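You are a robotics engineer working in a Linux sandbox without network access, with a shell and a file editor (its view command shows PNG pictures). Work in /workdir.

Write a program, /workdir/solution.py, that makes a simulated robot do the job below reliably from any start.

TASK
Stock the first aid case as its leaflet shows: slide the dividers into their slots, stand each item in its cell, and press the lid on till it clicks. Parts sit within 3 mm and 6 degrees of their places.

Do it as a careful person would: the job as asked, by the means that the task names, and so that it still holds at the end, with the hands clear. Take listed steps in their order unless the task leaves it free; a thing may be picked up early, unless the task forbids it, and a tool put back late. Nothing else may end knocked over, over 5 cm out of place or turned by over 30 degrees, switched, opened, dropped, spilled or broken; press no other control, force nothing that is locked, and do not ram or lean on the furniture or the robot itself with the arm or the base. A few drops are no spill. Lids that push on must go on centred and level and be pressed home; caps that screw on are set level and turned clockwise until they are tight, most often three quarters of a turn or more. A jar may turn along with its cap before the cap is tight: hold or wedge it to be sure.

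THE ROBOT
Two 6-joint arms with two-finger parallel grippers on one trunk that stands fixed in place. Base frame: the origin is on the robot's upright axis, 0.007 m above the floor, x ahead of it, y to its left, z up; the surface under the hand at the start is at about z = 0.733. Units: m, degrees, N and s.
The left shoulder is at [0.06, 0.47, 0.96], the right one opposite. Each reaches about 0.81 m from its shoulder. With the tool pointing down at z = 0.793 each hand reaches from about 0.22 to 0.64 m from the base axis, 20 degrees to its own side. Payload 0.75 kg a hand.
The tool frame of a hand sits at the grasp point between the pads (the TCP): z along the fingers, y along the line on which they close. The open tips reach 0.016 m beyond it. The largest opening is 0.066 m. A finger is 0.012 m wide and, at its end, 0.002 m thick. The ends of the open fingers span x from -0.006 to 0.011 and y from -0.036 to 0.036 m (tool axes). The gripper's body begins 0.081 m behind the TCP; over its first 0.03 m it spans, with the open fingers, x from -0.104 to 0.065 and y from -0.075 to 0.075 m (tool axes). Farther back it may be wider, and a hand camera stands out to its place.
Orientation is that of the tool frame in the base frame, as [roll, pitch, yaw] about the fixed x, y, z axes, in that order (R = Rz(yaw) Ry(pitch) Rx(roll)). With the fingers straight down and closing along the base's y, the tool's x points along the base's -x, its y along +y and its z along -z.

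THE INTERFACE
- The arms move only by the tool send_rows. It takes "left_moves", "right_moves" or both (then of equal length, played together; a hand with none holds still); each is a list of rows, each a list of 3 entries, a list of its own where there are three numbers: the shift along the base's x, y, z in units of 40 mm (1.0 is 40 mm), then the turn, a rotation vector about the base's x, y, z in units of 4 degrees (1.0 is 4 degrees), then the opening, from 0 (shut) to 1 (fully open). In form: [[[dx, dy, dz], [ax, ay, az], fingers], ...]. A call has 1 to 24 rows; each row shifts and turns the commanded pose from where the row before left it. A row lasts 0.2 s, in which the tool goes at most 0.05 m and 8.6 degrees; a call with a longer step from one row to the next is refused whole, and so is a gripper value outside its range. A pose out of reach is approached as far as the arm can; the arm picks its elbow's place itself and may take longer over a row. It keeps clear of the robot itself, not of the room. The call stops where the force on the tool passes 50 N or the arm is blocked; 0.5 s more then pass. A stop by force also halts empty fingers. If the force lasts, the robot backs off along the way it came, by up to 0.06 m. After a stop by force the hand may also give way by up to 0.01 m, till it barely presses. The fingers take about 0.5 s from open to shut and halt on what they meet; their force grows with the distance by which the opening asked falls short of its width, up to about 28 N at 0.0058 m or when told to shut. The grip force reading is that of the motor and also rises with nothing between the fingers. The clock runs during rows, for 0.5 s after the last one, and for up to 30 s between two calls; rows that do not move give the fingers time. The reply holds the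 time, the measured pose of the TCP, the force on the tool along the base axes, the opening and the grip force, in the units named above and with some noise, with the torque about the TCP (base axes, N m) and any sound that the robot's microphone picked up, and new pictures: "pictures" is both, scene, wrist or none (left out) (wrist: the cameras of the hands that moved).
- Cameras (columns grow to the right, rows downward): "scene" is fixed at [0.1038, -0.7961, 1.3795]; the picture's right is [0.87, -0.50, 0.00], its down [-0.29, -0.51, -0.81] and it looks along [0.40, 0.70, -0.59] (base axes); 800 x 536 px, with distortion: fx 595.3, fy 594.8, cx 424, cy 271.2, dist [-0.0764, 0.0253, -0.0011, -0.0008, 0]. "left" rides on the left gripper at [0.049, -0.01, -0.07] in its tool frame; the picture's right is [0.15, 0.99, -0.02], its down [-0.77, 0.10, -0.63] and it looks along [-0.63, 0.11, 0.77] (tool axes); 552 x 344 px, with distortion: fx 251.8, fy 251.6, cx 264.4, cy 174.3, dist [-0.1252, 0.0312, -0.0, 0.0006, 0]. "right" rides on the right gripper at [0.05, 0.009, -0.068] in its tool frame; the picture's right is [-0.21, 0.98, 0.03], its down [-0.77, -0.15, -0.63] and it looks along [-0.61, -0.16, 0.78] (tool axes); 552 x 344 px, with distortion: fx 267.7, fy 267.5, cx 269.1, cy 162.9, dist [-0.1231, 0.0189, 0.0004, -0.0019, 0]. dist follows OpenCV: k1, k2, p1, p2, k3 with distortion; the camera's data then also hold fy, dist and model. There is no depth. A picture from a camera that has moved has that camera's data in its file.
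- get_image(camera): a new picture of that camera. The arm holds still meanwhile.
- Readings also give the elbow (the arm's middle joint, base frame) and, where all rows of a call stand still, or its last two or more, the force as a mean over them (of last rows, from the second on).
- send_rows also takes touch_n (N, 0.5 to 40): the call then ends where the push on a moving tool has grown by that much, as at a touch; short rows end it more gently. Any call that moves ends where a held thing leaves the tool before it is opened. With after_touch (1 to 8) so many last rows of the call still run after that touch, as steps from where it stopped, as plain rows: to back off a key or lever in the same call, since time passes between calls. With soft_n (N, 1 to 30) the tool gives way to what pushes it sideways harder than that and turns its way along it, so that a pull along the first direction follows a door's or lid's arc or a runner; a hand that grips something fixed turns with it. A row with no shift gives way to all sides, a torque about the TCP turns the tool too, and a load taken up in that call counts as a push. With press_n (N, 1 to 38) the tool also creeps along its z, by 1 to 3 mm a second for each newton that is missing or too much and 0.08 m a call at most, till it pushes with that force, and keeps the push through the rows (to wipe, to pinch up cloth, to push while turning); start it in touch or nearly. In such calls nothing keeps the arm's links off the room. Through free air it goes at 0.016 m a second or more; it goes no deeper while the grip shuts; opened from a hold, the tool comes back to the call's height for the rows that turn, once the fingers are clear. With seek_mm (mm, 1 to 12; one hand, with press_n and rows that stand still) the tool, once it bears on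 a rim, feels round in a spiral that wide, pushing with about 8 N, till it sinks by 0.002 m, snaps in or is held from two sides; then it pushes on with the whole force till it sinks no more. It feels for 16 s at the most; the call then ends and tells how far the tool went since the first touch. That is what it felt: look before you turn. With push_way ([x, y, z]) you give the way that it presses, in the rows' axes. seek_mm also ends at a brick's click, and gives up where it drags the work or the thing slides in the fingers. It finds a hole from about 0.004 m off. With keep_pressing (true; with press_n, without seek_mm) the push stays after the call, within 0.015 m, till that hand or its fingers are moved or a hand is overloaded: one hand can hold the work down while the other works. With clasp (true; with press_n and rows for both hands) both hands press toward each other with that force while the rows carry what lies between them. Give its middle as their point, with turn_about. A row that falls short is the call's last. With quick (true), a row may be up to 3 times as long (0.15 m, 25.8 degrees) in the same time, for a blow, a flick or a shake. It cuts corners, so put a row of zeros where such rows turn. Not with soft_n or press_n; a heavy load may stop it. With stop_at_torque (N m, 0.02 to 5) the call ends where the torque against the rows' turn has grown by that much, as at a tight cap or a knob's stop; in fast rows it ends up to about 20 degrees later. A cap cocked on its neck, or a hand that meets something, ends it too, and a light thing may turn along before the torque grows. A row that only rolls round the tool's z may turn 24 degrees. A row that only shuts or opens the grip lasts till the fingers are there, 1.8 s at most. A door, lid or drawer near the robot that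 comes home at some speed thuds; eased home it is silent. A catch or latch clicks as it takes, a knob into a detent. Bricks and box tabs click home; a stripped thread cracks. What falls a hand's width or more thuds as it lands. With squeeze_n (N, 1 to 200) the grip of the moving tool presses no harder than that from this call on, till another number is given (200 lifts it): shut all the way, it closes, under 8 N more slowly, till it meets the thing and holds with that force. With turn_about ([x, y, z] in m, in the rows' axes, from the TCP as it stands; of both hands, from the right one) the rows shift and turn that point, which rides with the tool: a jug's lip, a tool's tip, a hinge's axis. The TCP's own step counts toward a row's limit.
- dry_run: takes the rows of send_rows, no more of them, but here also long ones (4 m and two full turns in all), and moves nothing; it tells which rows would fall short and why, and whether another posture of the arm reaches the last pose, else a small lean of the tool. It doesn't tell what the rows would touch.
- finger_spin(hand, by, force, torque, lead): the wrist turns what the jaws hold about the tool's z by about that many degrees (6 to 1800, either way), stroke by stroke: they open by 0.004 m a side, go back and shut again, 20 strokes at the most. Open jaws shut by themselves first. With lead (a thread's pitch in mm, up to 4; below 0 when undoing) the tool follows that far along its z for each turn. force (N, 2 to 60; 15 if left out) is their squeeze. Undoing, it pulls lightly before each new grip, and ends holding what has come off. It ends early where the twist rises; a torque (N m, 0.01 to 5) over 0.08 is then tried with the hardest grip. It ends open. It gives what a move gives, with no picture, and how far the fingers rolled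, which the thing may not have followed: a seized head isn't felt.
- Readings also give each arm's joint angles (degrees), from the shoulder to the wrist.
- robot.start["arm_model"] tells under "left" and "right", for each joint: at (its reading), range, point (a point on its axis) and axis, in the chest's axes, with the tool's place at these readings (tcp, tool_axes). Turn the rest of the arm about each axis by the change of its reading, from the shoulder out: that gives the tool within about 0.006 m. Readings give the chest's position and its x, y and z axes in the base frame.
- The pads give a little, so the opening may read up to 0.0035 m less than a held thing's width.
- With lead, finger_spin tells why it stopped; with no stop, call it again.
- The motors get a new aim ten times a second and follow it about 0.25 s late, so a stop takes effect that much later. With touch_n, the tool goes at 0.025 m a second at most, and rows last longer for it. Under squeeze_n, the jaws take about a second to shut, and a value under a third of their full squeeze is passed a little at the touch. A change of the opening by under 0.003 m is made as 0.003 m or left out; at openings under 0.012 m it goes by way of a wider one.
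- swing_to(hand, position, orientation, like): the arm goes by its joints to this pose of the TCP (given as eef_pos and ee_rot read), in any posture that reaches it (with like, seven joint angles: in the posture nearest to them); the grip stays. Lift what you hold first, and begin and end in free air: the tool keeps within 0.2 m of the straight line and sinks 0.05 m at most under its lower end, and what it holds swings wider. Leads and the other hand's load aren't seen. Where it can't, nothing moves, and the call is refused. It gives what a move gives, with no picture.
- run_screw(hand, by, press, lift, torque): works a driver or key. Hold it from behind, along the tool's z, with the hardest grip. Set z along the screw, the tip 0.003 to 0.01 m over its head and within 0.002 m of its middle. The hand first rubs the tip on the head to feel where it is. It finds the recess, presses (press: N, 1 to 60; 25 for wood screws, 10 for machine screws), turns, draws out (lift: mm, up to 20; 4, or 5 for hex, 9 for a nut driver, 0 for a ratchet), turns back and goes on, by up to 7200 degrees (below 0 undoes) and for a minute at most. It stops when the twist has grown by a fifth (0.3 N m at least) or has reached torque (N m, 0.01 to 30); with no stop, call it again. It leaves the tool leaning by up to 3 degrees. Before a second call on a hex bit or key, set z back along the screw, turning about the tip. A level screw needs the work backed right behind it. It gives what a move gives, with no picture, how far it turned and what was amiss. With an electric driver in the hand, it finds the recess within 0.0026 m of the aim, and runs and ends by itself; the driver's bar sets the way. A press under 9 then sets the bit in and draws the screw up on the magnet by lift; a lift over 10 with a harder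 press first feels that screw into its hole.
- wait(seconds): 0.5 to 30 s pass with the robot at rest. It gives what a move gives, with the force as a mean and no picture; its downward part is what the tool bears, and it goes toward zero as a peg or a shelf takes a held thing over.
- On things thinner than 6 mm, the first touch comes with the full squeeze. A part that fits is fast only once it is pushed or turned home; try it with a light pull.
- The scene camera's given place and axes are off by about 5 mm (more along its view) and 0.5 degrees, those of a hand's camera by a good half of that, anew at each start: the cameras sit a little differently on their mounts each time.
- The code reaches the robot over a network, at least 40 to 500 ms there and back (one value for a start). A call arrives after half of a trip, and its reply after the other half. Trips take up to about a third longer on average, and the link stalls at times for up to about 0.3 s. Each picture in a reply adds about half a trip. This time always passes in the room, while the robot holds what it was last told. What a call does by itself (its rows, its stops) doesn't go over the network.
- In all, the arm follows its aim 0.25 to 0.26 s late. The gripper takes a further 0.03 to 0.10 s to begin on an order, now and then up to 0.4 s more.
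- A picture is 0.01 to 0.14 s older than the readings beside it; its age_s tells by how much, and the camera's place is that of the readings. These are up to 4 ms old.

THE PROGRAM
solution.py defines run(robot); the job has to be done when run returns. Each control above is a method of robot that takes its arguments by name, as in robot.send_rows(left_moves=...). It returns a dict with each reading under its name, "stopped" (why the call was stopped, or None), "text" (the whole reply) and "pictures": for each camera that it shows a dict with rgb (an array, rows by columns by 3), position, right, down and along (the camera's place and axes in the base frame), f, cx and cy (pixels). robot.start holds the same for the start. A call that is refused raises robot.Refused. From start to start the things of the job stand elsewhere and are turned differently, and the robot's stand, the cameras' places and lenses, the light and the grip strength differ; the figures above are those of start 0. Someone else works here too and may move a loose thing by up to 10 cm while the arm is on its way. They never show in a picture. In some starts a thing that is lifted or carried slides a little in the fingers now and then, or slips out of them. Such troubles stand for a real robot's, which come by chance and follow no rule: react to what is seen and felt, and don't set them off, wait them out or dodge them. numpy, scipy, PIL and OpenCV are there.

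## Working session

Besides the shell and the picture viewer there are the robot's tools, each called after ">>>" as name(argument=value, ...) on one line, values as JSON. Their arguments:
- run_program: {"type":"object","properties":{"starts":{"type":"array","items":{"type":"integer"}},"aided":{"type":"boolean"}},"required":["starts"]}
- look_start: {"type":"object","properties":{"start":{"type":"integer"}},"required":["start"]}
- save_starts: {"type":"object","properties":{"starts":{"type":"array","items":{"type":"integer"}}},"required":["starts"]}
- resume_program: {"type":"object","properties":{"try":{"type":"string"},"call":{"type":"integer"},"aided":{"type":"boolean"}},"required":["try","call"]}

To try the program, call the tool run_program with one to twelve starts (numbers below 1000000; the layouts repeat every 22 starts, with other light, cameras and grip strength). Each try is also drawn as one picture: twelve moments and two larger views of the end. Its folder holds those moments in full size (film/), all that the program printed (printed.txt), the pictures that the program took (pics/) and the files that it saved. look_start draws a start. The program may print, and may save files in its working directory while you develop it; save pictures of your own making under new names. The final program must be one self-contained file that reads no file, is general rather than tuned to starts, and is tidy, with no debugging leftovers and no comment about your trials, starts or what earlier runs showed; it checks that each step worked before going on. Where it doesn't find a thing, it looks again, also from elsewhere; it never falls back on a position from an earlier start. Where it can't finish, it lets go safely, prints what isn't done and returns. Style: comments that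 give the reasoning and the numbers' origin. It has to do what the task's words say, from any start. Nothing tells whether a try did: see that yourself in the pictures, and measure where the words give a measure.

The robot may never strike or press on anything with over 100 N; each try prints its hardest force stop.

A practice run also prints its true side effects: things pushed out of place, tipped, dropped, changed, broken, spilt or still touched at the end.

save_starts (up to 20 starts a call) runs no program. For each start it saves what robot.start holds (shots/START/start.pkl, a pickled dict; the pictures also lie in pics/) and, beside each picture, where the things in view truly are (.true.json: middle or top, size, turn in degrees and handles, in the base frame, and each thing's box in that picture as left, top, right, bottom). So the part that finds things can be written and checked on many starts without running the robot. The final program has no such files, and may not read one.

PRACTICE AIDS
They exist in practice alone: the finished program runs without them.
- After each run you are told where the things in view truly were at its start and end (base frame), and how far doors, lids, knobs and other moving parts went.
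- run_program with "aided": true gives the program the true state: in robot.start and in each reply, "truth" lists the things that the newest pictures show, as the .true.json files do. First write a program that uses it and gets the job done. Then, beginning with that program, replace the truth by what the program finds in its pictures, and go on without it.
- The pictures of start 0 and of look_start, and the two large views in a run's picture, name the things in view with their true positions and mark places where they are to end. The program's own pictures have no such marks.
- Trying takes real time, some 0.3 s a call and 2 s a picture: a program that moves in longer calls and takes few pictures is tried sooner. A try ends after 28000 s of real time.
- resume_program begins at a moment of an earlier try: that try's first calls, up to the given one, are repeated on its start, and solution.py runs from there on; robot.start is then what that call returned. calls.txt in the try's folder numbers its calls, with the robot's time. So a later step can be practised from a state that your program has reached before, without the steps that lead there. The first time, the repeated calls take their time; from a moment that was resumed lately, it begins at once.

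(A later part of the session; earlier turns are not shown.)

```bash
cd /workdir && cat src/30_arm.py
```

```text
# ----------------------------------------------------------------------------
# The arms
# ----------------------------------------------------------------------------

# The ranges in the robot's arm model, a little less for the lead against friction; neither the elbow
# nor the wrist gets straight. Plans keep a reserve for corrections; the elbow's is 15 mm of reach.
JOINT_LIMITS = np.array([[-122, 122], [-60, 80.5], [10, 165], [-154, 154], [7, 123], [-169, 169]]) * DEG
RESERVE = np.array([2, 2.5, 17, 4, 4, 5]) * DEG
SOFTNESS = np.array([0.15, 0.2, 0.17, 0.3, 0.3, 0]) * DEG     # by how much a joint gives at least for each N m
EASY_LEVER = 0.51       # up to this the shoulder's motor bears the lid with ease


class Chain:
    """An arm's six joints, with all angles zero when it points straight up."""

    def __init__(self, start, side):
        model = start['arm_model'][side]
        shoulder, elbow, wrist = np.array(model['point'])[[1, 3, 5]]
        self.lengths = np.linalg.norm(np.diff([shoulder, elbow, wrist, model['tcp']], axis=0), axis=1)
        self.shoulder = shoulder + start['chest position']

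    def forward(self, angles):
        """The tool's pose at these joint angles, and its Jacobian."""
        upper, fore, hand = self.lengths
        tool, points, axes = pose(self.shoulder), [], []
        for angle, axis, length in zip(angles, (2, 1, 1, 2, 1, 2), (0, upper, fore, 0, hand, 0)):
            points.append(tool[:3, 3])
            axes.append(tool[:3, axis])
            tool = tool @ pose(turn=np.eye(3)[axis] * angle) @ pose((0, 0, length))
        return tool, np.c_[np.cross(axes, tool[:3, 3] - points), axes].T

    def wrist(self, tools):
        """The wrist's centre, from the shoulder."""
        return tools[..., :3, 3] - self.lengths[2] * tools[..., :3, 2] - self.shoulder

    def lever(self, tools):
        """How far out from the shoulder the hand's weight hangs."""
        return np.linalg.norm(tools[..., :2, :] @ [0, 0, -0.15, 1] - self.shoulder[:2], axis=-1)

    def angles(self, tools):
        """The joint angles, elbow up, for one pose of the tool or many."""
        upper, fore, _ = self.lengths
        x, y, z = np.moveaxis(self.wrist(tools), -1, 0)
        bend = np.arccos(np.clip((x * x + y * y + z * z - upper ** 2 - fore ** 2) / (2 * upper * fore), -1, 1))
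        swing = np.arctan2(y, x)
        lift = np.arctan2(np.hypot(x, y), z) - np.arctan2(fore * np.sin(bend), upper + fore * np.cos(bend))
        forearm = Rotation.from_euler('ZY', np.stack([swing, lift + bend], -1).reshape(-1, 2))
        rest = forearm.inv().as_matrix().reshape(tools[..., :3, :3].shape) @ tools[..., :3, :3]
        return np.stack([swing, lift, bend, np.arctan2(rest[..., 1, 2], rest[..., 0, 2]),
                         np.arccos(np.clip(rest[..., 2, 2], -1, 1)),
                         np.arctan2(rest[..., 2, 1], -rest[..., 2, 0])], -1)

    def slack(self, tools):
        """The angle that the most strained joint has to spare beyond its reserve."""
        angles = self.angles(tools)
        return (np.minimum(angles - JOINT_LIMITS[:, 0], JOINT_LIMITS[:, 1] - angles) - RESERVE).min(-1)

    def reaches(self, tool):
        angles = self.angles(tool)
        return np.all(angles == np.clip(angles, *JOINT_LIMITS.T))

    def within_reach(self, tool):
        """The pose drawn level toward the shoulder as far as the arm's length asks."""
        wrist = self.wrist(tool)
        reach = np.sqrt((self.lengths[:2].sum() * np.cos(JOINT_LIMITS[2, 0] / 2)) ** 2 - wrist[2] ** 2)
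        return pose(wrist * [1, 1, 0] * min(0, reach / np.hypot(*wrist[:2]) - 1)) @ tool

    def line(self, origin, goal, pace):
        """Poses that take the tool along a straight line, eased at both ends.

        It turns as the joints would take it, so that none of them runs into its stop, and it never sinks fast.
        """
        first, last = self.angles(origin), self.angles(goal)
        way = goal[:3, 3] - origin[:3, 3]
        steps = int(np.ceil(max(1, np.linalg.norm(way) / pace, -way[2] / 0.016, np.abs(last - first).max() / (8 * DEG),
                                np.linalg.norm(step_to(origin, goal)[3:]) / (200 * DEG * pace))))
        return [self.within_reach(pose(origin[:3, 3] + share * way,
                                       self.forward(first + share * (last - first))[0][:3, :3]))
                for share in np.cumsum([0.5] + [1] * (steps - 1) + [0.5]) / steps]


class Drive:
    """Sends an arm along poses, leading each joint by what friction and weight hold it back.

    That lag is learned from every free move, as the sum of: the offset between the robot's
    commanded pose and the one kept here (6), a dead band in each joint (6), a dead band that
    grows with the joint's load (6), a sag that does so (6), and what a held weight (1) adds to these.
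    """

    def __init__(self, robot, side):
        self.robot, self.side, self.chain = robot, side, Chain(robot.start, side)
        self.heard = ''
        self.read(robot.start)
        self.command, self.opening, self.way = self.reading, OPEN, np.zeros(6)
        self.lag = Estimate(
            np.r_[0, 0, -4 * MM, DEG * np.array([0, .7, 0, .12, .35, .22, .12, .1, .15,
                                                 0, .6, .4, 0, 0, 0, 0, 1.8, 1.6, 0, 0, 0]), 0],
            np.r_[[3 * MM] * 3, DEG * np.repeat([.5, .08, .3, .4], [3, 6, 6, 6]), 0])

    def read(self, reply):
        turn = Rotation.from_euler('xyz', reply[f'{self.side}_ee_rot'], degrees=True)
        self.reply, self.gap = reply, reply[f'{self.side}_finger_gap']
        self.reading = pose(reply[f'{self.side}_eef_pos'], turn.as_matrix())
        self.angles = self.chain.angles(self.reading)
        self.force = np.array(reply[f'{self.side}_force'])
        self.heard += str(reply.get('heard') or '')

    def lead(self, angles):
        """The command that brings the arm to these angles, and how it changes with the lag's numbers."""
        tool, jacobian = self.chain.forward(angles)
        lever = jacobian.T @ np.r_[UP, np.cross(-0.15 * tool[:3, 2], UP)]    # of the hand's weight
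        laden = (lever + 0.27 * self.way * np.abs(lever)) * 0.45 * DEG       # for each newton
        joints = np.c_[np.diag(self.way), np.diag(self.way * np.abs(lever)), np.diag(lever), laden]
        shift, turn, lags = np.split(self.lag.mean, [3, 6])
        return (pose(shift) @ self.chain.forward(angles + joints @ lags)[0] @ pose(turn=turn),
                np.c_[linalg.block_diag(np.eye(3), tool[:3, :3]), jacobian @ joints])

    def play(self, path, free=True, stride=0.048, **options):
        """Runs through these joint angles, by `stride` a row at most. False if it doesn't get through.

        A move that isn't `free` may meet something, so nothing is learned from it.
        """
        before = angles = self.angles
        steps = []
        for wanted in np.clip(np.reshape(path, (-1, 6)), *JOINT_LIMITS.T):
            self.way = np.clip(self.way + (wanted - angles) / (0.03 * DEG), -1, 1)
            angles = wanted
            command = self.lead(wanted)[0]
            step, self.command = step_to(self.command, command), command
            parts = 1 + int(max(np.linalg.norm(step[:3]) / stride, np.linalg.norm(step[3:]) / (8.3 * DEG)))
            steps += [step / parts] * parts
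        # A last row at rest lets the arm arrive before the picture is taken.
        rows = [[(step[:3] / 0.04).tolist(), (step[3:] / (4 * DEG)).tolist(), self.opening / OPEN]
                for step in steps + [np.zeros(6)]]
        pictures = options.pop('pictures', 'none')
        while rows:
            batch, rows = rows[:24], rows[24:]
            try:
                self.read(self.robot.send_rows(**{f'{self.side}_moves': batch}, **options,
                                               pictures='none' if rows else pictures))
            except self.robot.Refused as refusal:
                raise Stuck(f'the robot refused a move ({refusal})') from None
            if self.reply['stopped'] or 'out of reach' in self.reply['text']:
                note('SHORT', self.angles / DEG, self.reply['text'].partition('out of reach')[2][35:110])  #DEV
                self.rebase()
                return False
        if free:
            self.learn(moved=((self.angles - before) * self.way > 0.06 * DEG)
                       | (np.abs(self.angles - before) > 3 * DEG))
        return True

    def learn(self, moved):
        """Each call ends some 0.6 mm and 0.2 degrees off; a joint that stuck tells little."""
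        command, terms = self.lead(self.angles)
        sticking = self.chain.forward(self.angles)[1] * np.where(moved, 0.1, [.15, .8, .4, .2, .2, .2]) * DEG
        noise = np.diag(spread(0.6 * MM, 0.2 * DEG) ** 2) + sticking @ sticking.T
        miss = step_to(command, self.command)
        self.lag.loosen(slice(0, 6), spread(0.1 * MM, 0.02 * DEG))
        if self.lag.surprise(terms, miss, noise) > 9: note('LAG %.0f' % self.lag.surprise(terms, miss, noise), mmdeg(miss), self.angles / DEG)  #DEV
        if self.lag.surprise(terms, miss, noise) > 12:      # not friction: the commanded pose has jumped
            self.lag.loosen(slice(0, 6), spread(3 * MM, 0.7 * DEG))
        else:
            self.lag.update(terms, miss, noise)

    def bear(self, weight):
        """Expects a load of very roughly so many newtons from now on."""
        self.lag.covariance[-1] = self.lag.covariance[:, -1] = 0
        self.lag.mean[-1], self.lag.covariance[-1, -1] = weight, weight ** 2

    def rebase(self):
        """After a stop the robot's commanded pose is the measured one."""
        self.command = self.reading
        self.lag.loosen(slice(0, 6), spread(5 * MM, 1 * DEG))


class Arm(Drive):
    """An arm in true poses: its joints' zeros and its camera's mount are found from the pictures."""

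    def __init__(self, robot, side):
        super().__init__(robot, side)
        self.sign = 1 if side == 'left' else -1
        self.zeros, self.white, self.mount = np.zeros(6), np.ones(3), None
        self.held = None                        # the part in the fingers, in the tool's frame
        self.tried = []                         # poses in which it has tried to hold the present part
        self.ajar, self.clamp = OPEN, 0.0       # the fingers' gap before the last grip, and after it
        if robot.start['t'] > .5: return  #DEV
        self.view()

    def true_pose(self, angles):
        return self.chain.forward(angles + self.zeros)[0]

    @property
    def tool(self):
        return self.true_pose(self.angles)

    @property
    def home(self):
        """High and aside; what the hand holds stays upright."""
        return hand_pose((0.30, self.sign * 0.48, 1.05), 0, lean_of(self.tool) if self.held else -22 * DEG)

    def move(self, *goals, pace=0.035, **options):
        """Goes through the poses in straight lines, by `pace` a row. False if the robot stopped it."""
        legs = [self.chain.line(*ends, pace) for ends in zip((self.tool, *goals), goals)]
        moved = self.play(self.chain.angles(np.concatenate(legs)) - self.zeros, **options)
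        if self.held and not moved:
            self.grip(self.held.squeeze)
        if self.held and self.gap < 0.5 * self.clamp:
            name, self.held = self.held.name, None
            self.bear(0)
            raise Mishap(f'the {name} has slipped from the fingers')
        return moved

    def cross(self, *goals, **options):
        """A move through free air, where only a stalled shoulder should stop the arm."""
        if not self.move(*goals, **options):
            self.draw_in()
            raise Mishap(f'the {self.side} arm was stopped on its way')

    def miss(self, goal):
        """How far the fingers' ends are from where the pose has them: across, and upward."""
        x, y, z = carry(self.tool, TIP) - carry(goal, TIP)
        return np.array([np.hypot(x, y), z])

    def feel(self, goal, pace=0.008, **options):
        """A move that may meet something; the soft arm then stays behind, and the answer is False."""
        moved = self.move(goal, pace=pace, free=False, **options)
        note('      feel', mmdeg(step_to(goal, self.tool)))  #DEV
        return moved and np.all(self.miss(goal) < 6 * MM)

    def settle(self, goal, across, upward=3 * MM, free=True):
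        """Where the arm has stopped too far off it takes new run-ups, since friction holds the joints."""
        for _ in range(4):
            if np.all(np.abs(self.miss(goal)) < (across, upward)) or not self.chain.reaches(goal):
                break
            self.move(raised(goal, 8 * MM), goal, pace=0.008, free=free)
            note('      settle', mmdeg(step_to(goal, self.tool)))  #DEV

    def draw_in(self):
        """Far out, a heavy load can stall the shoulder. So the arm folds slowly, if need be wrist first."""
        for _ in range(5):
            before = self.angles
            if self.chain.lever(self.tool) < EASY_LEVER:
                return
            self.play(before + np.array([0, -7, 7, 0, 0, 0]) * DEG, free=False, stride=5 * MM)
            note('   draw in', self.angles / DEG, self.force, '%.3f' % self.chain.lever(self.tool))  #DEV
            if self.angles[1] > before[1] - 3 * DEG:
                self.play(self.angles + np.array([0, 0, -4, 0, 12, 0]) * DEG, free=False, stride=5 * MM)

    def press(self, forces, until):
        """Pushes straight down with each of these forces in turn, till the condition holds."""
        angles = self.angles.copy()
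        for force in forces:
            angles += SOFTNESS * (self.chain.forward(self.angles)[1][:3].T @ (self.force - force * UP))
            if until() or not self.play(angles, free=False, stride=4 * MM):
                break
            note('   press', force, self.force, self.tool[:3, 3] / MM)  #DEV
        self.relax()

    def relax(self):
        """Takes off the push, so that the arm doesn't spring on when it lets go."""
        self.way = np.zeros(6)
        self.play(self.angles, free=False, stride=0.01)

    def grip(self, squeeze):
        """Under a light squeeze the fingers creep, so this waits till they stand."""
        self.ajar, self.opening, before = self.opening or self.ajar, 0.0, np.inf
        while before - self.gap > 1.5 * MM:
            before = self.gap
            self.play([], free=False, squeeze_n=squeeze)

    def release(self):
        """Opens as far as before the grip."""
        if self.held: note('   weight %.2f' % self.lag.mean[-1])  #DEV
        self.held, self.opening = None, self.opening or self.ajar
        self.bear(0)
        self.play([], free=False)

    @property
    def clicked(self):
        return 'snap' in self.heard or 'click' in self.heard

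    def skin(self, *gaps, load=True):
        """Points on the hand, on its fingers at each of these gaps, and on its load."""
        wedge, root = make_fingers(0).solids[2:]
        finger = np.r_[skin_of((wedge,), 3 * MM), skin_of((root,), 7 * MM)]
        points = [(finger + [0, gap / 2, 0]) * [1, side, 1] for gap in gaps for side in (-1, 1)]
        points += [skin_of(HAND, 12 * MM), carry(self.mount, skin_of(CAMERA, 6 * MM))]
        if self.held and load:
            points.append(carry(self.held.frame, skin_of(self.held.solids, 10 * MM)))
        return np.concatenate(points)

    def view(self):
        """The picture that came with the last reply."""
        picture = self.reply['pictures'][self.side]
        if self.mount is None:
            axes = Rotation.from_matrix(np.transpose([picture[axis] for axis in ('right', 'down', 'along')]))
            self.mount = inverse(self.reading) @ pose(picture['position'], axes.as_matrix())
        self.last_view = View(self, picture)
        return self.last_view

    def find_mount(self, views):
        """Corrects the camera's given place, some mm off, by where it sees the open fingers."""
        for view in views:
            view.refresh(tool=np.eye(4))
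        guesses = [views[0].fingers.at(pose((x * MM, 0, z * MM))) for x in (-2, 2) for z in (-3, 3)]
        freedom = np.diag(spread(5 * MM, 0.2 * DEG))
        fit = max((Fit(guess, views, (), freedom, (24, 24, 12, 6, 3, 2)) for guess in guesses),
                  key=lambda fit: fit.support)
        if fit.support > 0.7:
            self.mount = inverse(fit.thing.frame) @ self.mount
        for view in views:
            view.refresh()
        return fit.support > 0.7
```

```bash
cd /workdir && cat src/15_models.py; cat sm.py; cat build.sh; cat lg.sh
```

```text
# ----------------------------------------------------------------------------
# The hand and the kit. Sizes are in mm, as measured on them with the hands' cameras.
# Each part's origin is in the middle of its foot.
# ----------------------------------------------------------------------------

DOWN = np.diag([-1.0, 1.0, -1.0])       # fingers down, the hand's camera toward the robot
TIP = np.array([3.5, 0, 16]) * MM       # the middle of the fingers' ends, in the tool's frame
# The gripper's rail, motor and spare bracket, each with some 4 mm added for safety.
HAND = (block('hidden', span(76), span(158), (-115, -77)), block('hidden', span(68), span(76), (-230, -115)),
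        block('hidden', (-108, -34), span(52), (-144, -86)))
CAMERA = (block('hidden', span(28), span(26), (-24, 2)),)      # in its own frame
DECK = Thing('deck', [block('hidden', (0, 180), span(1400), (0, 835))], np.eye(4))      # that the arms stand on


def hand_pose(place, heading, lean=0.0, sideways=0.0):
    """The tool pointing down, its tip swung by `lean` toward `heading`; it closes across that."""
    turn = pose(turn=(0, 0, heading)) @ pose(turn=(sideways, 0, 0)) @ pose(turn=(0, -lean, 0))
    return pose(place, turn[:3, :3] @ DOWN)


def lean_of(tools):
    return np.arctan2(-tools[..., 2, 0], -tools[..., 2, 2])


@functools.lru_cache(maxsize=None)
def make_fingers(gap):
    """In the tool's frame. The fingers are wedges, and only their tips close on each other."""
    wedge = [(x, y, 16) for x in (-1.3, 8.4) for y in (0, 2.2)]
    wedge += [(x, y, -40) for x in (-21.1, 19.9) for y in (5.4, 25.8)]
    root = [(x, y, -40) for x in (-21.1, 21) for y in (5.4, 26)]
    root += [(x, y, z) for x in (-27, 29) for y in (6, 29) for z in (-47, -81)]
    return Thing('fingers', [Solid(colour, [(x, side * (gap / 2 + y), z) for x, y, z in corners])
                             for side in (-1, 1) for colour, corners in (('finger', wedge), ('hidden', root))])


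PLAY = 11 * MM      # by which the fingers are wider apart than what they go round


class Part(Thing):
    """A thing to be handled, with all poses of the tool (`grips`, in its frame) that can hold it.

    A hold is the place that the fingers' ends pass by `depth`, the hand's heading (degrees), the
    width there, and how much less it is liked than the best. The hand may lean in each, also
    `sideways`. `turns` are the rotations that leave the part looking the same, and `falls` the
    axes about which it can topple. It is held with `squeeze` newtons at most, and weighs about `weight`.
    """

    def __init__(self, name, solids, holds, sideways=(0,), depth=0, turns=2, falls='', squeeze=200, weight=0.3):
        super().__init__(name, solids)
        self.kind = self.squeezed = self
        self.squeeze, self.weight = squeeze, weight
        self.give = 0.0         # by how much it is narrower in the fingers
        self.turns = np.array([upright(0, 0, 0, 2 * np.pi * k / turns) for k in range(turns)])
        self.rests = [np.eye(4)]
        for axis in falls:
            turn = pose(turn=np.eye(3)['xy'.index(axis)] * 90 * DEG)
            corners = carry(turn, self.corners)
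            self.rests.append(pose(-corners.min(0) - np.ptp(corners, axis=0) * [0.5, 0.5, 0]) @ turn)
        ways = np.array([(*place, *rest, lean, side) for place, *rest in holds
                         for lean in range(-140, 141, 5) for side in sideways])
        self.grips = np.array([hand_pose(way[:3] * MM, *way[[3, 6, 7]] * DEG) for way in ways])
        self.grips = self.grips @ pose(depth * MM * UP - TIP)
        self.widths, self.drawbacks = ways[:, 4] * MM, ways[:, 5]
        # Fingers that lean sideways need more room on their way down.
        self.openings = self.widths + PLAY + 3 * depth * MM * np.abs(ways[:, 7] * DEG)
        self.plain = (ways[:, 5] == 0) & np.isin(ways[:, 6], (0, 15, 25, 35, 40, 45, 50)) & (ways[:, 7] % 10 == 0)

    @property
    def soft(self):
        return self.kind.give > 0


PITCH, UNITS = 25, 10           # each row of the case is ten units long, with slots between them
ROW = 35.1                      # from the spine's middle to a row's
FLOOR, RIM = 6, 36              # heights in the case
FAR, NEAR = 1, -1               # the rows; the near one lies along the wall with the label


def make_case():
    """x runs to the right and y away from the label; grey ribs with chamfers form the slots."""
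    length, width = 249.6, 128.2    # inside
    solids = [block('white', span(length), span(width), (2.6, FLOOR))]
    holds = [((side * 128.3, y, 21), 90, 7, 1.5) for side in (-1, 1) for y in (-45, -25, 25)]       # end walls
    for k in range(UNITS):
        left, right = (k - UNITS / 2) * PITCH + np.array([1.85, PITCH - 1.85])
        profile = [(x, z) for x in (left, right) for z in (FLOOR, RIM - 3)]
        profile += [(left + 1.6, RIM), (right - 1.6, RIM)]
        for ys in (span(20), (width / 2 - 4.4, width / 2), (-width / 2, 4.4 - width / 2)):
            solids.append(Solid('rib', [(x, y, z) for y in ys for x, z in profile]))
        if k:
            solids.append(block('white', (left - 5.3, left + 1.6), span(12.2), (FLOOR, RIM)))
        holds.append((((left + right) / 2, 0, 18), 0, 20, abs(k - 4.5) / 4))                    # spine
    for side in (-1, 1):
        for out, zs in ((np.array([0, 2.5]), (2.6, RIM)), (np.array([2.5, 7]), (26.6, 27.2))):  # wall, flange
            solids.append(block('white', span(length + 2 * out[1]), side * (width / 2 + out), zs))
            solids.append(block('white', side * (length / 2 + out), span(width + 2 * out[0]), zs))
    return Part('case', solids, holds)


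def carton(name, colour, length, height):
    """Held above the case's rim and its own middle, gently enough for card; a thin one also by its faces."""
    holds = [((0, 0, 37), 0, 43.6, 0), ((0, 0, height - 12), 0, 43.6, 0.4)]
    holds += [((0, 0, 49), 90, length, 0.6)] * (length < 20)
    solids = [block(shade, span(length), span(43.6), np.multiply(zs, height))
              for shade, zs in ((colour, (0.3, 1)), ('label', (0.1, 0.3)), (colour, (0, 0.1)))]
    return Part(name, solids, holds, (-15, -7, 0, 7, 15), falls='xy', squeeze=5)


def round_item(name, colour, width, band, top, *cap, squeeze=7):
    """The label has a white `band` between these heights; `top` gives the body's upper rings."""
    solids = [drum(colour, (width, band[1]), *top), drum('label', (width, band[0]), (width, band[1])),
              drum(colour, (width - 8 * bool(cap), 0), (width - 3 * bool(cap), band[0])), *cap]
    holds = [((0, 0, 37), 0, width, 0), ((0, 0, 43), 0, width, 0.4)]
    return Part(name, solids, holds, turns=24, falls='y', squeeze=squeeze)


def make_bandage():
    """The roll is so soft that even the lightest grip leaves it dented, with an oval top to go by."""
    roll = round_item('elastic bandage', 'beige', 41.6, (20.3, 34.8), [(41.6, 55)], squeeze=1.1)
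    ends = drum('beige', (28, 42), (28, 54)).corners / MM
    top = np.r_[ends - (6.3, 0, 0), ends + (6.3, 0, 0)]
    foot = np.r_[top[top[:, 2] < 43], drum('beige', (41.6, 0), (41.6, 10)).corners / MM]
    roll.give, roll.squeezed = 19 * MM, copy.copy(roll)
    Thing.__init__(roll.squeezed, roll.name, [Solid('beige', top), Solid('hidden', foot)])
    roll.squeezed.turns = DIVIDER.turns
    return roll


def make_tray(xs, ys):
    return Thing('tray', [block('white', xs, ys, (6, 8))])


CASE = make_case()
DIVIDER = Part('divider', [block('orange', span(2.9), span(57), (0, 28.6)),
                           block('orange', span(2.9), span(25.4), (28.6, 43.7))],
               [((0, 0, 30), 90, 2.9, 0), ((0, 0, 36), 90, 2.9, 0.4), ((0, 0, 37), 0, 25.4, 4)],
               falls='y', weight=0.05)
ITEMS = [
    carton('exam glove box', 'purple', 65.6, 62),
    carton('gauze pad box', 'green', 65.6, 58),
    carton('bandage strip box', 'red', 16.7, 66),
    carton('alcohol wipe box', 'yellow', 16.7, 60),
    round_item('burn gel jar', 'pink', 42.3, (6, 14), [(42.3, 40), (41, 42)], drum('pink', (41.8, 42), (41.8, 55.7))),
    round_item('cotton ball jar', 'grey', 42.3, (6, 14), [(42.3, 41), (41, 43)], drum('grey', (41.8, 43), (41.8, 55.7))),
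    make_bandage(),
    round_item('cold spray can', 'teal', 40, (6.5, 16.8), [(40, 49), (37, 53)], drum('teal', (38, 53), (38, 72.2))),
    round_item('eye wash bottle', 'blue', 39.6, (5.5, 15.6), [(39.6, 45.6), (33.6, 50.2)],
               drum('blue', (25.6, 50.2), (25.6, 67.9))),
    round_item('iodine bottle', 'brown', 38.6, (6.1, 16.3), [(38.6, 46.8), (34, 52.6)],
               drum('black', (23.7, 52.6), (23.7, 69.9))),
]
LID = Part('lid', [block('green', span(99), span(15), (75.5, 85))]
           + [block('green', (side * 38.7, side * 49.5), span(15), (58.3, 75.5)) for side in (-1, 1)]
           + [block('clear', span(262.4), span(140), (0, 58.3))],
           [((0, 0, 80), 0, 15, 0)], range(-30, 31, 10), depth=12, weight=2.5)
LID.sign = Thing('lid', LID.solids[:3])
LID_SEAT = pose((0, 0, 27 * MM))     # on the case's flange
TRAY_FLOOR = 4 * MM
TRAYS = {'left': make_tray(span(284), span(254)), 'right': make_tray(span(290), span(318))}     # roughly

SHEET = pose(turn=(60 * DEG, 0, 0))     # the leaflet leans back; y runs up the sheet
PANEL = SHEET @ pose((134.5 * MM, 64.3 * MM, 0))     # its drawing of the stocked case from above
PANEL_SCALE = 0.464
LEAFLET = Thing('leaflet', [Solid(colour, carry(SHEET, list(itertools.product(*sides)))) for colour, *sides in (
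    ('white', span(421.4), (0, 301), (-1, 0)), ('rib', (73.3, 195.8), (31.4, 97.2), (0, 0.1)))])
LEAFLET.sign = Thing('leaflet', [block('white', span(421), (0, 24), (0, 6))])
# Till they have been seen, things may stand anywhere round the case, and the leaflet behind it.
UNSEEN = Thing('unseen', [block('hidden', span(1400), span(700), (0, 95)),
                          Solid('hidden', [(x, y, z) for x in span(560) for y, z in ((100, 0), (250, 270), (400, 0))])])
# The items' colours in print, over the mean red, green and blue of the whole drawing.
INKS = {'purple': (1.14, 0.99, 1.31), 'green': (0.92, 1.20, 0.96), 'red': (1.26, 0.76, 0.69),
        'yellow': (1.33, 1.25, 0.70), 'pink': (1.36, 1.05, 1.21), 'grey': (0.99, 1.00, 1.04),
        'beige': (0.94, 0.88, 0.78), 'teal': (0.61, 1.09, 1.14), 'blue': (0.62, 0.82, 1.14),
        'brown': (0.77, 0.70, 0.67)}
"""sm.py RUN [-v]: anomalies in tries' logs"""
import sys, re, glob, math, numpy as np
verbose = '-v' in sys.argv
for pat in (a for a in sys.argv[1:] if a != '-v'):
  for f in sorted(glob.glob(f'/workdir/runs/{pat}*/log.txt'), key=lambda f: int(f.split('start')[1].split('/')[0])):
    print('==', f.split('/')[-2]); what = prev = ''
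    for l in open(f):
        w = l.split(); t = re.sub(r'\s+', ' ', l.strip()).replace('[ ', '[')
        if len(w) < 2: continue
        k = w[1]; odd = False
        if k == 'take':
            m = re.match(r'(\d+) take (.*) (left|right) .* cost (\S+) .*axis \[(.*)\]', t)
            what = '%s %s c%s L%.0f' % (m[2][:9], m[3][0], m[4], math.degrees(math.acos(min(1, -float(m[5].split()[2]) / 100))))
        elif k == 'fit' and w[2] in ('before', 'held'): odd = float(w[-3][1:]) < .5; t = ' '.join(w[:3] + w[-3:])
        elif k == 'in' and w[2] == 'hand':
            v = np.abs(np.array(t[t.index('[') + 1:t.index(']')].split(), float)); odd = v[:3].max() > 4 or v[3:].max() > 5; t = t[:t.index(']')]
        elif k == 'shift': v = np.abs(np.array(t[t.index('[') + 1:t.index(']')].split(), float)); odd = v[:2].max() > 7
        elif k == 'corner': odd = float(w[2]) < 3
        elif k == 'half': odd = float(w[2]) < 9
        elif k == 'SEAT':
            v = np.abs(np.array(t[t.index('[') + 1:t.index(']')].split(), float)); odd = np.linalg.norm(v[:3]) > 2.3 and w[2] != prev; prev = w[2] if odd else prev
        elif k == 'surprise': odd = float(w[2]) > 6; t = ' '.join(w[:3])
        else: odd = k.isupper() and k != 'CHECKPOINT' or k == 'missing' and w[2] != '[]' or 'Error' in l
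        if k == 'TEXT' and w[2] in ('taken', 'heard:') and w[-1] != 'thud' or k == 'fit' and w[2] == 'held' and 'elastic' in what and float(w[-3][1:]) > .38: odd = False
        if k == 'FINAL': what = ''
        if odd: print('  %s | %s' % (t[:150], what))
#!/bin/sh
# build.sh dev | final
cd /workdir
if [ "$1" = final ]; then cat src/*.py | grep -v '#DEV$' > solution.py; else cat src/*.py tail_dev.py $2 > solution.py; fi
python3 -m py_compile solution.py && wc -l solution.py
#!/bin/sh
# lg.sh FOLDER from to
awk -v a=$2 -v b=$3 '$1>=a && $1<=b' /workdir/runs/$1/log.txt | grep -v "TEXT stops so far" | tr -s ' ' | cut -c1-${4:-130}
```

```bash
cd /workdir && python3 sm.py 034_start76 034_start89 | cut -c1-170 | head -70
```

```text
== 034_start76
  123 MISHAP no grip takes the divider to its place | divider r c0.6 L0
  123 SEARCH ['divider'] [367.4 -74.6 860.5] | divider r c0.6 L0
  126 MISHAP no grip takes the divider to its place | divider r c0.6 L0
  126 SEARCH ['divider'] [381. -160.2 928.3] | divider r c0.6 L0
  129 MISHAP no grip takes the divider to its place | divider r c0.6 L0
  129 SEARCH ['divider'] [382.5 -246.8 927.7] | divider r c0.6 L0
  132 MISHAP no grip takes the divider to its place | divider r c0.6 L0
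  132 SEARCH ['divider'] [369.4 -333.5 927.7] | divider r c0.6 L0
  135 MISHAP no grip takes the divider to its place | divider r c0.6 L0
  135 SEARCH ['divider'] [340.8 -413.8 928.8] | divider r c0.6 L0
  138 MISHAP no grip takes the divider to its place | divider r c0.6 L0
  138 SEARCH ['divider'] [295.3 -487.1 928.1] | divider r c0.6 L0
  141 MISHAP no grip takes the divider to its place | divider r c0.6 L0
  141 SEARCH ['divider'] [231.4 -545.7 928.5] | divider r c0.6 L0
  144 MISHAP no grip takes the divider to its place | divider r c0.6 L0
  144 SEARCH ['divider'] [152.1 -579. 929.1] | divider r c0.6 L0
  146 SHORT [-28.9 -43.5 141.3 11.2 78.4 45.8] row 12 (row 12: the arm would meet the robot's body; short by 0.009 m and | divider r c0.6 L0
  146 MISHAP the right arm was stopped on its way | divider r c0.6 L0
  146 SEARCH ['divider'] [159.7 -493.1 943.3] | divider r c0.6 L0
  148 SHORT [-25.9 -19.8 134.7 9.6 88.8 -15.8] row 2 (row 2: the arm would meet the robot's body; short by 0.006 m and 4. | divider r c0.6 L0
  148 MISHAP the right arm was stopped on its way | divider r c0.6 L0
  150 FINAL cas[-0.3,0.4,2.2]t1 cas[-19.9,-194.5] cas[-13.4,-240.1] cas[6.5,-301.3] cas[-0.3,0.8,3.2]t1 cas[-0.1,-0.4,2.2]t1 cas[-0.3,1.1,3.2]t1 cas[59. | 
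== 034_start89
  38 surprise 7.8 | 
  39 surprise 12.6 | 
  40 surprise 11.0 | 
  389 MISHAP no grip takes the elastic bandage to its place | gauze pad l c2.4 L21
  389 SEARCH ['elastic bandage'] [450.5 36. 875.7] | gauze pad l c2.4 L21
  392 SEARCH ['elastic bandage'] [571.6 -201.6 740.5] | gauze pad l c2.4 L21
  396 MISHAP no grip takes the elastic bandage to its place | gauze pad l c2.4 L21
  396 SEARCH ['elastic bandage'] [541.2 -316.9 921.9] | gauze pad l c2.4 L21
  399 SEARCH ['elastic bandage'] [595.3 -203.5 746.4] | gauze pad l c2.4 L21
  402 MISHAP no grip takes the elastic bandage to its place | gauze pad l c2.4 L21
  402 SEARCH ['elastic bandage'] [533. -305.3 924.1] | gauze pad l c2.4 L21
  405 SEARCH ['elastic bandage'] [569.7 -204.6 746.5] | gauze pad l c2.4 L21
  408 MISHAP no grip takes the elastic bandage to its place | gauze pad l c2.4 L21
  408 SEARCH ['elastic bandage'] [525.5 -276.2 941. ] | gauze pad l c2.4 L21
  411 SEARCH ['elastic bandage'] [569.7 -204.6 746.5] | gauze pad l c2.4 L21
  414 MISHAP no grip takes the elastic bandage to its place | gauze pad l c2.4 L21
  414 SEARCH ['elastic bandage'] [527.2 -276.7 943.9] | gauze pad l c2.4 L21
  417 SEARCH ['elastic bandage'] [596.5 -204.2 746. ] | gauze pad l c2.4 L21
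  420 MISHAP no grip takes the elastic bandage to its place | gauze pad l c2.4 L21
  420 SEARCH ['elastic bandage'] [534.6 -305.7 924.5] | gauze pad l c2.4 L21
  423 SEARCH ['elastic bandage'] [571.2 -202.8 750.6] | gauze pad l c2.4 L21
  426 MISHAP no grip takes the elastic bandage to its place | gauze pad l c2.4 L21
  426 SEARCH ['elastic bandage'] [538.1 -317.1 926.1] | gauze pad l c2.4 L21
  429 SEARCH ['elastic bandage'] [570.4 -202. 751.7] | gauze pad l c2.4 L21
  432 MISHAP no grip takes the elastic bandage to its place | gauze pad l c2.4 L21
  432 SEARCH ['elastic bandage'] [537.2 -316.3 924.4] | gauze pad l c2.4 L21
  435 SEARCH ['elastic bandage'] [570.1 -202.2 752. ] | gauze pad l c2.4 L21
  438 MISHAP no grip takes the elastic bandage to its place | gauze pad l c2.4 L21
  438 SEARCH ['elastic bandage'] [526.2 -276.2 944. ] | gauze pad l c2.4 L21
  441 SEARCH ['elastic bandage'] [596.2 -204.1 746.3] | gauze pad l c2.4 L21
  444 MISHAP no grip takes the elastic bandage to its place | gauze pad l c2.4 L21
  446 FINAL ela[-72.8,438.3,-2.5] | 
```

```bash
cd /workdir && for s in 76 82 87 89 86; do echo == $s; grep -E "station|   now| slide " runs/034_start$s/log.txt | tr -s ' ' | cut -c1-170; done
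```

```text
== 76
 27 station (265.9 -39.6 732.8 y-10.4 t0.0) room [46.5 43.5 33. 22.9 19.5 16.5 16.6 18.6 23.7 27. 27. 40.4 48.6]
 27 slide right (445.9 -3.6 732.8 y-100.4 t0.0) (265.9 -39.6 732.8 y-10.4 t0.0) grip [60.4 -0. 34.2] cost 0.8
 51 now (265.8 -40.9 733.0 y-10.3 t0.0)
== 82
 27 station (291.5 -26.2 732.7 y9.8 t0.0) room [40.5 49.5 35.3 22.7 17.6 15.1 10.6 6.7 5.4 4.5 -3.4 1.5 15.1]
 27 slide left (459.5 117.8 732.7 y-80.2 t0.0) (291.5 -26.2 732.7 y9.8 t0.0) grip [-10.4 0. 34.2] cost 0.5
 49 now (285.4 -29.0 734.0 y9.0 t0.0)
197 station (335.0 41.0 730.7 y49.2 t0.0) room [12. 21.8 19.5 18.6 18.8 19.2 21.6]
197 slide left (287.0 -31.0 730.7 y7.2 t0.0) (335.0 41.0 730.7 y49.2 t0.0) grip [31.3 -0. 33.1] cost 1.5
213 now (307.4 16.8 730.6 y38.2 t0.0)
543 station (265.7 -33.6 730.4 y21.2 t0.0) room [10.6 17. 22.3 29.5]
== 87
 27 station (233.3 124.5 746.1 y-11.6 t0.0) room [22.9 27. 22.3 16.8 13.4 12. 12.4 14.8 15. 15.7 18. 20. 22.5 27. ]
 27 slide left (473.3 184.5 746.1 y-89.6 t0.0) (233.3 124.5 746.1 y-11.6 t0.0) grip [-9. 0. 34.] cost 0.3
 39 now (438.9 175.8 746.9 y-78.2 t0.0)
 39 station (198.9 103.8 746.9 y-36.2 t0.0) room [22.5 19.5 15. 12. 10.5 9. 10.5 10.5 10.5 9.6 14.2 17.1 20.2 21.3]
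 39 slide left (438.9 175.8 746.9 y-78.2 t0.0) (198.9 103.8 746.9 y-36.2 t0.0) grip [-9. -0. 34.] cost 0.3
 57 now (293.0 143.9 747.4 y-59.0 t0.0)
 57 station (185.0 95.9 747.4 y-41.0 t0.0) room [ 4.5 9.5 12.1 15.9 20.2 23.4 26.7]
 57 slide left (293.0 143.9 747.4 y-59.0 t0.0) (185.0 95.9 747.4 y-41.0 t0.0) grip [16. -0. 34.] cost 0.2
 67 now (290.8 143.3 747.8 y-59.5 t0.0)
 67 station (182.8 95.3 747.8 y-41.5 t0.0) room [ 5.4 10.1 12.8 17.5 19.2 22.3 27.6]
 67 slide left (290.8 143.3 747.8 y-59.5 t0.0) (182.8 95.3 747.8 y-41.5 t0.0) grip [16. -0. 34.] cost 0.2
 77 now (288.7 140.9 748.0 y-60.6 t0.0)
 77 station (180.7 92.9 748.0 y-42.6 t0.0) room [ 4.2 9.6 14.2 16.8 20.1 23.5 28.3]
 77 slide left (288.7 140.9 748.0 y-60.6 t0.0) (180.7 92.9 748.0 y-42.6 t0.0) grip [16. 0. 34.] cost 0.2
 87 now (287.0 139.5 748.2 y-61.6 t0.0)
247 station (156.5 67.3 746.9 y-55.9 t0.0) room [ 9.6 14.8 16.2 16.2 17. 18.1 19. 18.3 24.7]
247 slide left (288.5 139.3 746.9 y-61.9 t0.0) (156.5 67.3 746.9 y-55.9 t0.0) grip [18.7 -0. 33.1] cost 0.9
259 now (283.2 134.9 746.9 y-63.7 t0.0)
259 station (163.2 86.9 746.9 y-51.7 t0.0) room [ 8.7 13.8 17. 19.1 21.2 25.5 29.7 35. ]
259 slide left (283.2 134.9 746.9 y-63.7 t0.0) (163.2 86.9 746.9 y-51.7 t0.0) grip [18.7 0. 33.1] cost 0.9
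269 now (280.5 132.3 746.9 y-65.3 t0.0)
269 station (160.5 84.3 746.9 y-53.3 t0.0) room [10.5 14.8 16.8 20. 23.3 24.8 28.9 32.4]
269 slide left (280.5 132.3 746.9 y-65.3 t0.0) (160.5 84.3 746.9 y-53.3 t0.0) grip [18.7 -0. 33.1] cost 0.9
279 now (278.5 129.5 747.0 y-66.9 t0.0)
279 station (158.5 81.5 747.0 y-54.9 t0.0) room [ 8.7 13.5 16.6 19.1 22.3 23.3 26.5 30.8]
279 slide left (278.5 129.5 747.0 y-66.9 t0.0) (158.5 81.5 747.0 y-54.9 t0.0) grip [18.7 0. 33.1] cost 0.9
289 now (274.3 126.4 747.0 y-69.4 t0.0)
289 station (154.3 66.4 747.0 y-57.4 t0.0) room [ 7.6 10.8 12.7 14.8 14.8 16.6 20.4 28.5]
289 slide left (274.3 126.4 747.0 y-69.4 t0.0) (154.3 66.4 747.0 y-57.4 t0.0) grip [18.7 0. 33.1] cost 0.9
299 now (269.7 124.0 747.0 y-71.7 t0.0)
597 station (154.6 64.0 746.0 y-59.3 t0.0) room [ 7.5 11.7 13.5 12. 12.1 13.4 20. 30. ]
701 station (153.2 63.3 746.1 y-53.6 t0.0) room [ 7.5 11.7 13.5 14.8 15.9 17. 20.2 25.1]
722 station (153.3 65.4 746.2 y-54.1 t0.0) room [ 9. 13.5 13.5 14.8 15.9 18.1 19.1 26.6]
822 station (153.4 63.7 746.1 y-53.7 t0.0) room [ 7.5 11.7 13.8 14.8 15.9 17. 20.2 25.1]
844 station (152.7 64.7 746.0 y-53.7 t0.0) room [ 9. 12.7 14.8 15.9 17. 20.2 20.2 26.6]
847 station (153.2 63.6 746.0 y-53.7 t0.0) room [ 7.5 11.7 11.7 12.7 14.8 18.2 19.1 25.1]
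== 89
 27 station (470.0 98.3 740.5 y-38.3 t0.0) room [34.5 43.5 33. 27. 22.5 21. 21. 24. ]
 27 slide left (566.0 122.3 740.5 y-92.3 t0.0) (470.0 98.3 740.5 y-38.3 t0.0) grip [-128.3 -41.5 37. ] cost 1.1
 44 now (472.0 100.3 749.7 y-37.9 t0.0)
209 station (463.0 37.9 747.7 y2.5 t0.0) room [18. 18. 22.5 24. 27. 33. 37.5]
209 slide left (463.0 85.9 747.7 y-39.5 t0.0) (463.0 37.9 747.7 y2.5 t0.0) grip [-109. -0. 34.] cost 0.8
227 now (464.5 38.1 747.4 y2.0 t0.0)
== 86
 27 station (418.8 33.8 741.2 y-37.6 t0.0) room [27. 29.1 21.2 18. 18. 17.1 18.6 21.2 22.5 28. ]
 27 slide left (502.8 33.8 741.2 y-103.6 t0.0) (418.8 33.8 741.2 y-37.6 t0.0) grip [-128.3 -41.5 37. ] cost 1.1
 38 now (493.2 39.8 742.2 y-87.6 t0.0)
 38 station (421.2 27.8 742.2 y-33.6 t0.0) room [27.4 22.5 18. 18. 19. 21.2 22.5 28. ]
 38 slide left (493.2 39.8 742.2 y-87.6 t0.0) (421.2 27.8 742.2 y-33.6 t0.0) grip [-85.4 -0. 34.2] cost 0.9
 50 now (470.5 42.5 743.5 y-64.0 t0.0)
 50 station (434.5 30.5 743.5 y-40.0 t0.0) room [21.8 19.5 21.8 24. 23.3]
 50 slide left (470.5 42.5 743.5 y-64.0 t0.0) (434.5 30.5 743.5 y-40.0 t0.0) grip [-60.4 0. 34.2] cost 0.6
 61 now (454.4 38.9 744.0 y-50.7 t0.0)
214 station (380.9 49.6 743.1 y-81.1 t0.0) room [27.7 24. 22.5 24.4 25.5]
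214 slide left (452.9 37.6 743.1 y-51.1 t0.0) (380.9 49.6 743.1 y-81.1 t0.0) grip [-109. 0. 34.] cost 0.8
230 now (384.2 52.2 744.9 y-81.1 t0.0)
482 station (408.8 -31.1 744.9 y-9.1 t0.0) room [30.9 19.5 13.5 13.5 15.1 13.5 15. 18. 21.8 22.5]
```

```bash
cd /workdir && for s in 76 82 87 89 86 81 83 85; do echo == $s; grep -E "fit tray|sides" runs/034_start$s/log.txt | head -8 | tr -s ' ' | cut -c1-150; done; echo; grep -E "fit tray|sides" runs/033_start76/log.txt | head -8 | tr -s ' '| cut -c1-150; grep -E "station|   now" runs/033_start76/log.txt | tr -s ' '| cut -c1-150
```

```text
== 76
 19 fit tray (386.5 -322.4 738.3 y-95.9 t0.0) s0.66 c0.90 n228
 22 fit tray (384.8 -324.5 731.6 y-96.0 t0.0) s0.71 c0.89 n853
 22 fit tray (385.0 -324.3 732.8 y-96.0 t0.0) s0.91 c0.97 n484
 22 sides [-139. 145. -159. 150.]
 24 fit tray (409.9 336.8 744.9 y-91.7 t0.0) s0.57 c0.82 n250
 27 fit tray (96.3 273.7 728.2 y-95.2 t0.0) s0.65 c0.50 n359
 27 fit tray (97.6 273.6 732.8 y-95.1 t0.0) s0.55 c0.51 n339
 27 sides [-136. 151. -151. 127.]
== 82
 19 fit tray (509.2 -217.7 736.6 y-78.2 t0.0) s0.75 c0.92 n271
 22 fit tray (508.5 -218.1 735.3 y-78.3 t0.0) s0.65 c0.89 n851
 22 fit tray (508.2 -218.4 732.8 y-78.3 t0.0) s0.86 c0.99 n429
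 22 sides [-139. 145. -159. 162.]
 24 fit tray (356.9 391.3 713.9 y-76.2 t0.0) s0.55 c0.70 n242
 27 fit tray (75.2 183.7 738.2 y-76.6 t0.0) s0.68 c0.75 n187
 27 fit tray (75.5 183.8 732.7 y-76.6 t0.0) s0.68 c0.77 n191
 27 sides [-154. 160. -127. 124.]
== 87
 19 fit tray (483.9 -127.1 745.3 y-81.9 t0.0) s0.77 c0.89 n231
 22 fit tray (483.9 -127.1 745.4 y-81.9 t0.0) s0.74 c0.88 n837
 22 fit tray (483.9 -127.0 746.1 y-81.9 t0.0) s0.93 c0.98 n512
 22 sides [-145. 145. -159. 156.]
 24 fit tray (359.1 468.5 754.5 y-78.9 t0.0) s0.55 c0.72 n250
 27 fit tray (41.7 465.6 763.8 y-89.2 t0.0) s0.61 c0.95 n279
 27 fit tray (41.4 465.6 746.1 y-89.3 t0.0) s0.42 c0.90 n290
 27 sides [-127. 121. -136. 124.]
== 89
 19 fit tray (571.5 -201.7 743.4 y-88.0 t0.0) s0.86 c0.91 n245
 22 fit tray (571.6 -201.6 742.0 y-87.9 t0.0) s0.76 c0.89 n868
 22 fit tray (571.4 -201.8 740.5 y-87.9 t0.0) s0.87 c0.98 n562
 22 sides [-139. 145. -159. 135.]
 24 fit tray (486.7 437.8 735.9 y-84.3 t0.0) s0.66 c0.79 n230
 27 fit tray (488.6 437.3 738.0 y-84.4 t0.0) s0.49 c0.78 n834
 27 fit tray (489.0 436.8 740.5 y-84.3 t0.0) s0.79 c0.99 n575
 27 sides [-142. 151. -127. 115.]
== 86
 19 fit tray (445.0 -224.2 737.1 y-97.7 t0.0) s0.70 c0.80 n154
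 22 fit tray (439.6 -272.8 741.9 y-97.8 t0.0) s0.83 c0.89 n791
 22 fit tray (439.5 -272.9 741.3 y-97.8 t0.0) s0.89 c0.97 n525
 22 sides [-145. 145. -159. 159.]
 24 fit tray (377.8 362.2 735.9 y-92.8 t0.0) s0.62 c0.56 n219
 27 fit tray (452.6 358.8 737.5 y-92.7 t0.0) s0.56 c0.74 n660
 27 fit tray (452.6 359.0 741.2 y-92.9 t0.0) s0.76 c0.98 n497
 27 sides [-139. 139. -127. 118.]
== 81
 19 fit tray (512.4 -197.9 746.9 y-71.2 t0.0) s0.86 c0.90 n253
 22 fit tray (512.2 -198.0 746.1 y-71.2 t0.0) s0.87 c0.89 n880
 22 fit tray (512.0 -198.0 745.1 y-71.1 t0.0) s0.92 c0.98 n571
 22 sides [-145. 145. -159. 156.]
 24 fit tray (327.3 411.0 761.1 y-75.6 t0.0) s0.84 c0.77 n172
 27 fit tray (327.8 414.2 753.9 y-75.7 t0.0) s0.57 c0.75 n832
 27 fit tray (328.9 415.0 745.1 y-75.7 t0.0) s0.76 c0.99 n645
 27 sides [-145. 154. -130. 127.]
== 83
 19 fit tray (457.3 -308.4 737.6 y-114.3 t0.0) s0.57 c0.91 n239
 22 fit tray (456.0 -308.2 734.7 y-113.7 t0.0) s0.82 c0.89 n849
 22 fit tray (455.7 -308.1 733.7 y-113.6 t0.0) s0.86 c0.95 n516
 22 sides [-145. 145. -159. 150.]
 24 fit tray (516.9 305.1 729.5 y-96.8 t0.0) s0.65 c0.79 n211
 27 fit tray (519.0 316.4 736.4 y-96.6 t0.0) s0.68 c0.78 n829
 27 fit tray (518.8 314.9 733.7 y-96.6 t0.0) s0.83 c0.99 n598
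 27 sides [-145. 142. -127. 112.]
== 85
 19 fit tray (289.9 -291.0 733.9 y-96.4 t0.0) s0.71 c0.76 n174
 22 fit tray (416.9 -306.2 733.0 y-96.4 t0.0) s0.68 c0.88 n713
 22 fit tray (417.0 -306.3 732.8 y-96.5 t0.0) s0.74 c0.97 n538
 22 sides [-139. 145. -159. 153.]
 24 fit tray (513.2 325.3 726.8 y-100.4 t0.0) s0.70 c0.81 n225
 27 fit tray (514.4 323.8 729.1 y-100.5 t0.0) s0.48 c0.80 n800
 27 fit tray (514.9 323.3 732.8 y-100.4 t0.0) s0.81 c0.99 n547
 27 sides [-142. 163. -127. 115.]

 19 fit tray (386.3 -322.7 738.0 y-95.8 t0.0) s0.65 c0.90 n230
 22 fit tray (384.4 -324.8 731.6 y-95.9 t0.0) s0.69 c0.89 n852
 22 fit tray (384.7 -324.7 732.8 y-96.0 t0.0) s0.91 c0.97 n481
 22 sides [-139. 145. -159. 153.]
 24 fit tray (410.3 336.9 744.9 y-91.8 t0.0) s0.58 c0.82 n251
 27 fit tray (406.0 334.6 736.6 y-91.7 t0.0) s0.57 c0.82 n872
 27 fit tray (407.5 334.7 732.8 y-91.7 t0.0) s0.70 c0.99 n692
 27 sides [-142. 136. -130. 127.]
 27 station (385.9 -15.9 732.8 y-34.4 t0.0) room [46.7 46.5 38. 31.6 27. 25.5 27. 29.1 34.6 42. ]
 46 now (382.0 -16.9 734.6 y-34.7 t0.0)
194 station (355.2 26.7 733.8 y-4.2 t0.0) room [ 43.5 65.6 90.2 99.6 103.1]
212 now (352.6 28.2 733.7 y-3.8 t0.0)
478 station (316.4 16.1 733.9 y86.2 t0.0) room [43.5 28.5 18.1 24.2 32.9 40.4 43.5 37.5 37.5 36.1 40.5 46.5 54.3]
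489 now (353.0 26.4 733.8 y-3.7 t0.0)
489 station (317.0 14.4 733.8 y86.3 t0.0) room [45. 30. 18.1 22.7 32.9 40.4 43.5 39. 37.5 37.3 41.8 48. 55.8]
498 now (351.7 26.5 733.9 y-3.8 t0.0)
498 station (315.7 14.5 733.9 y86.2 t0.0) room [45. 30. 18.8 24.2 34.2 41.5 43.5 39. 37.5 37.5 42. 48. 56. ]
507 now (351.7 26.3 733.8 y-3.8 t0.0)
507 station (315.7 14.3 733.8 y86.2 t0.0) room [45. 30. 19.6 25.7 35.6 41.5 43.5 39. 37.5 37.5 42. 48. 55.8]
516 now (351.5 26.6 733.8 y-3.8 t0.0)
516 station (315.5 14.6 733.8 y86.2 t0.0) room [45. 30. 18.8 24.2 34.2 41.5 43.5 39. 37.5 37.5 42. 46.5 56. ]
525 now (350.9 26.6 733.8 y-3.9 t0.0)
```

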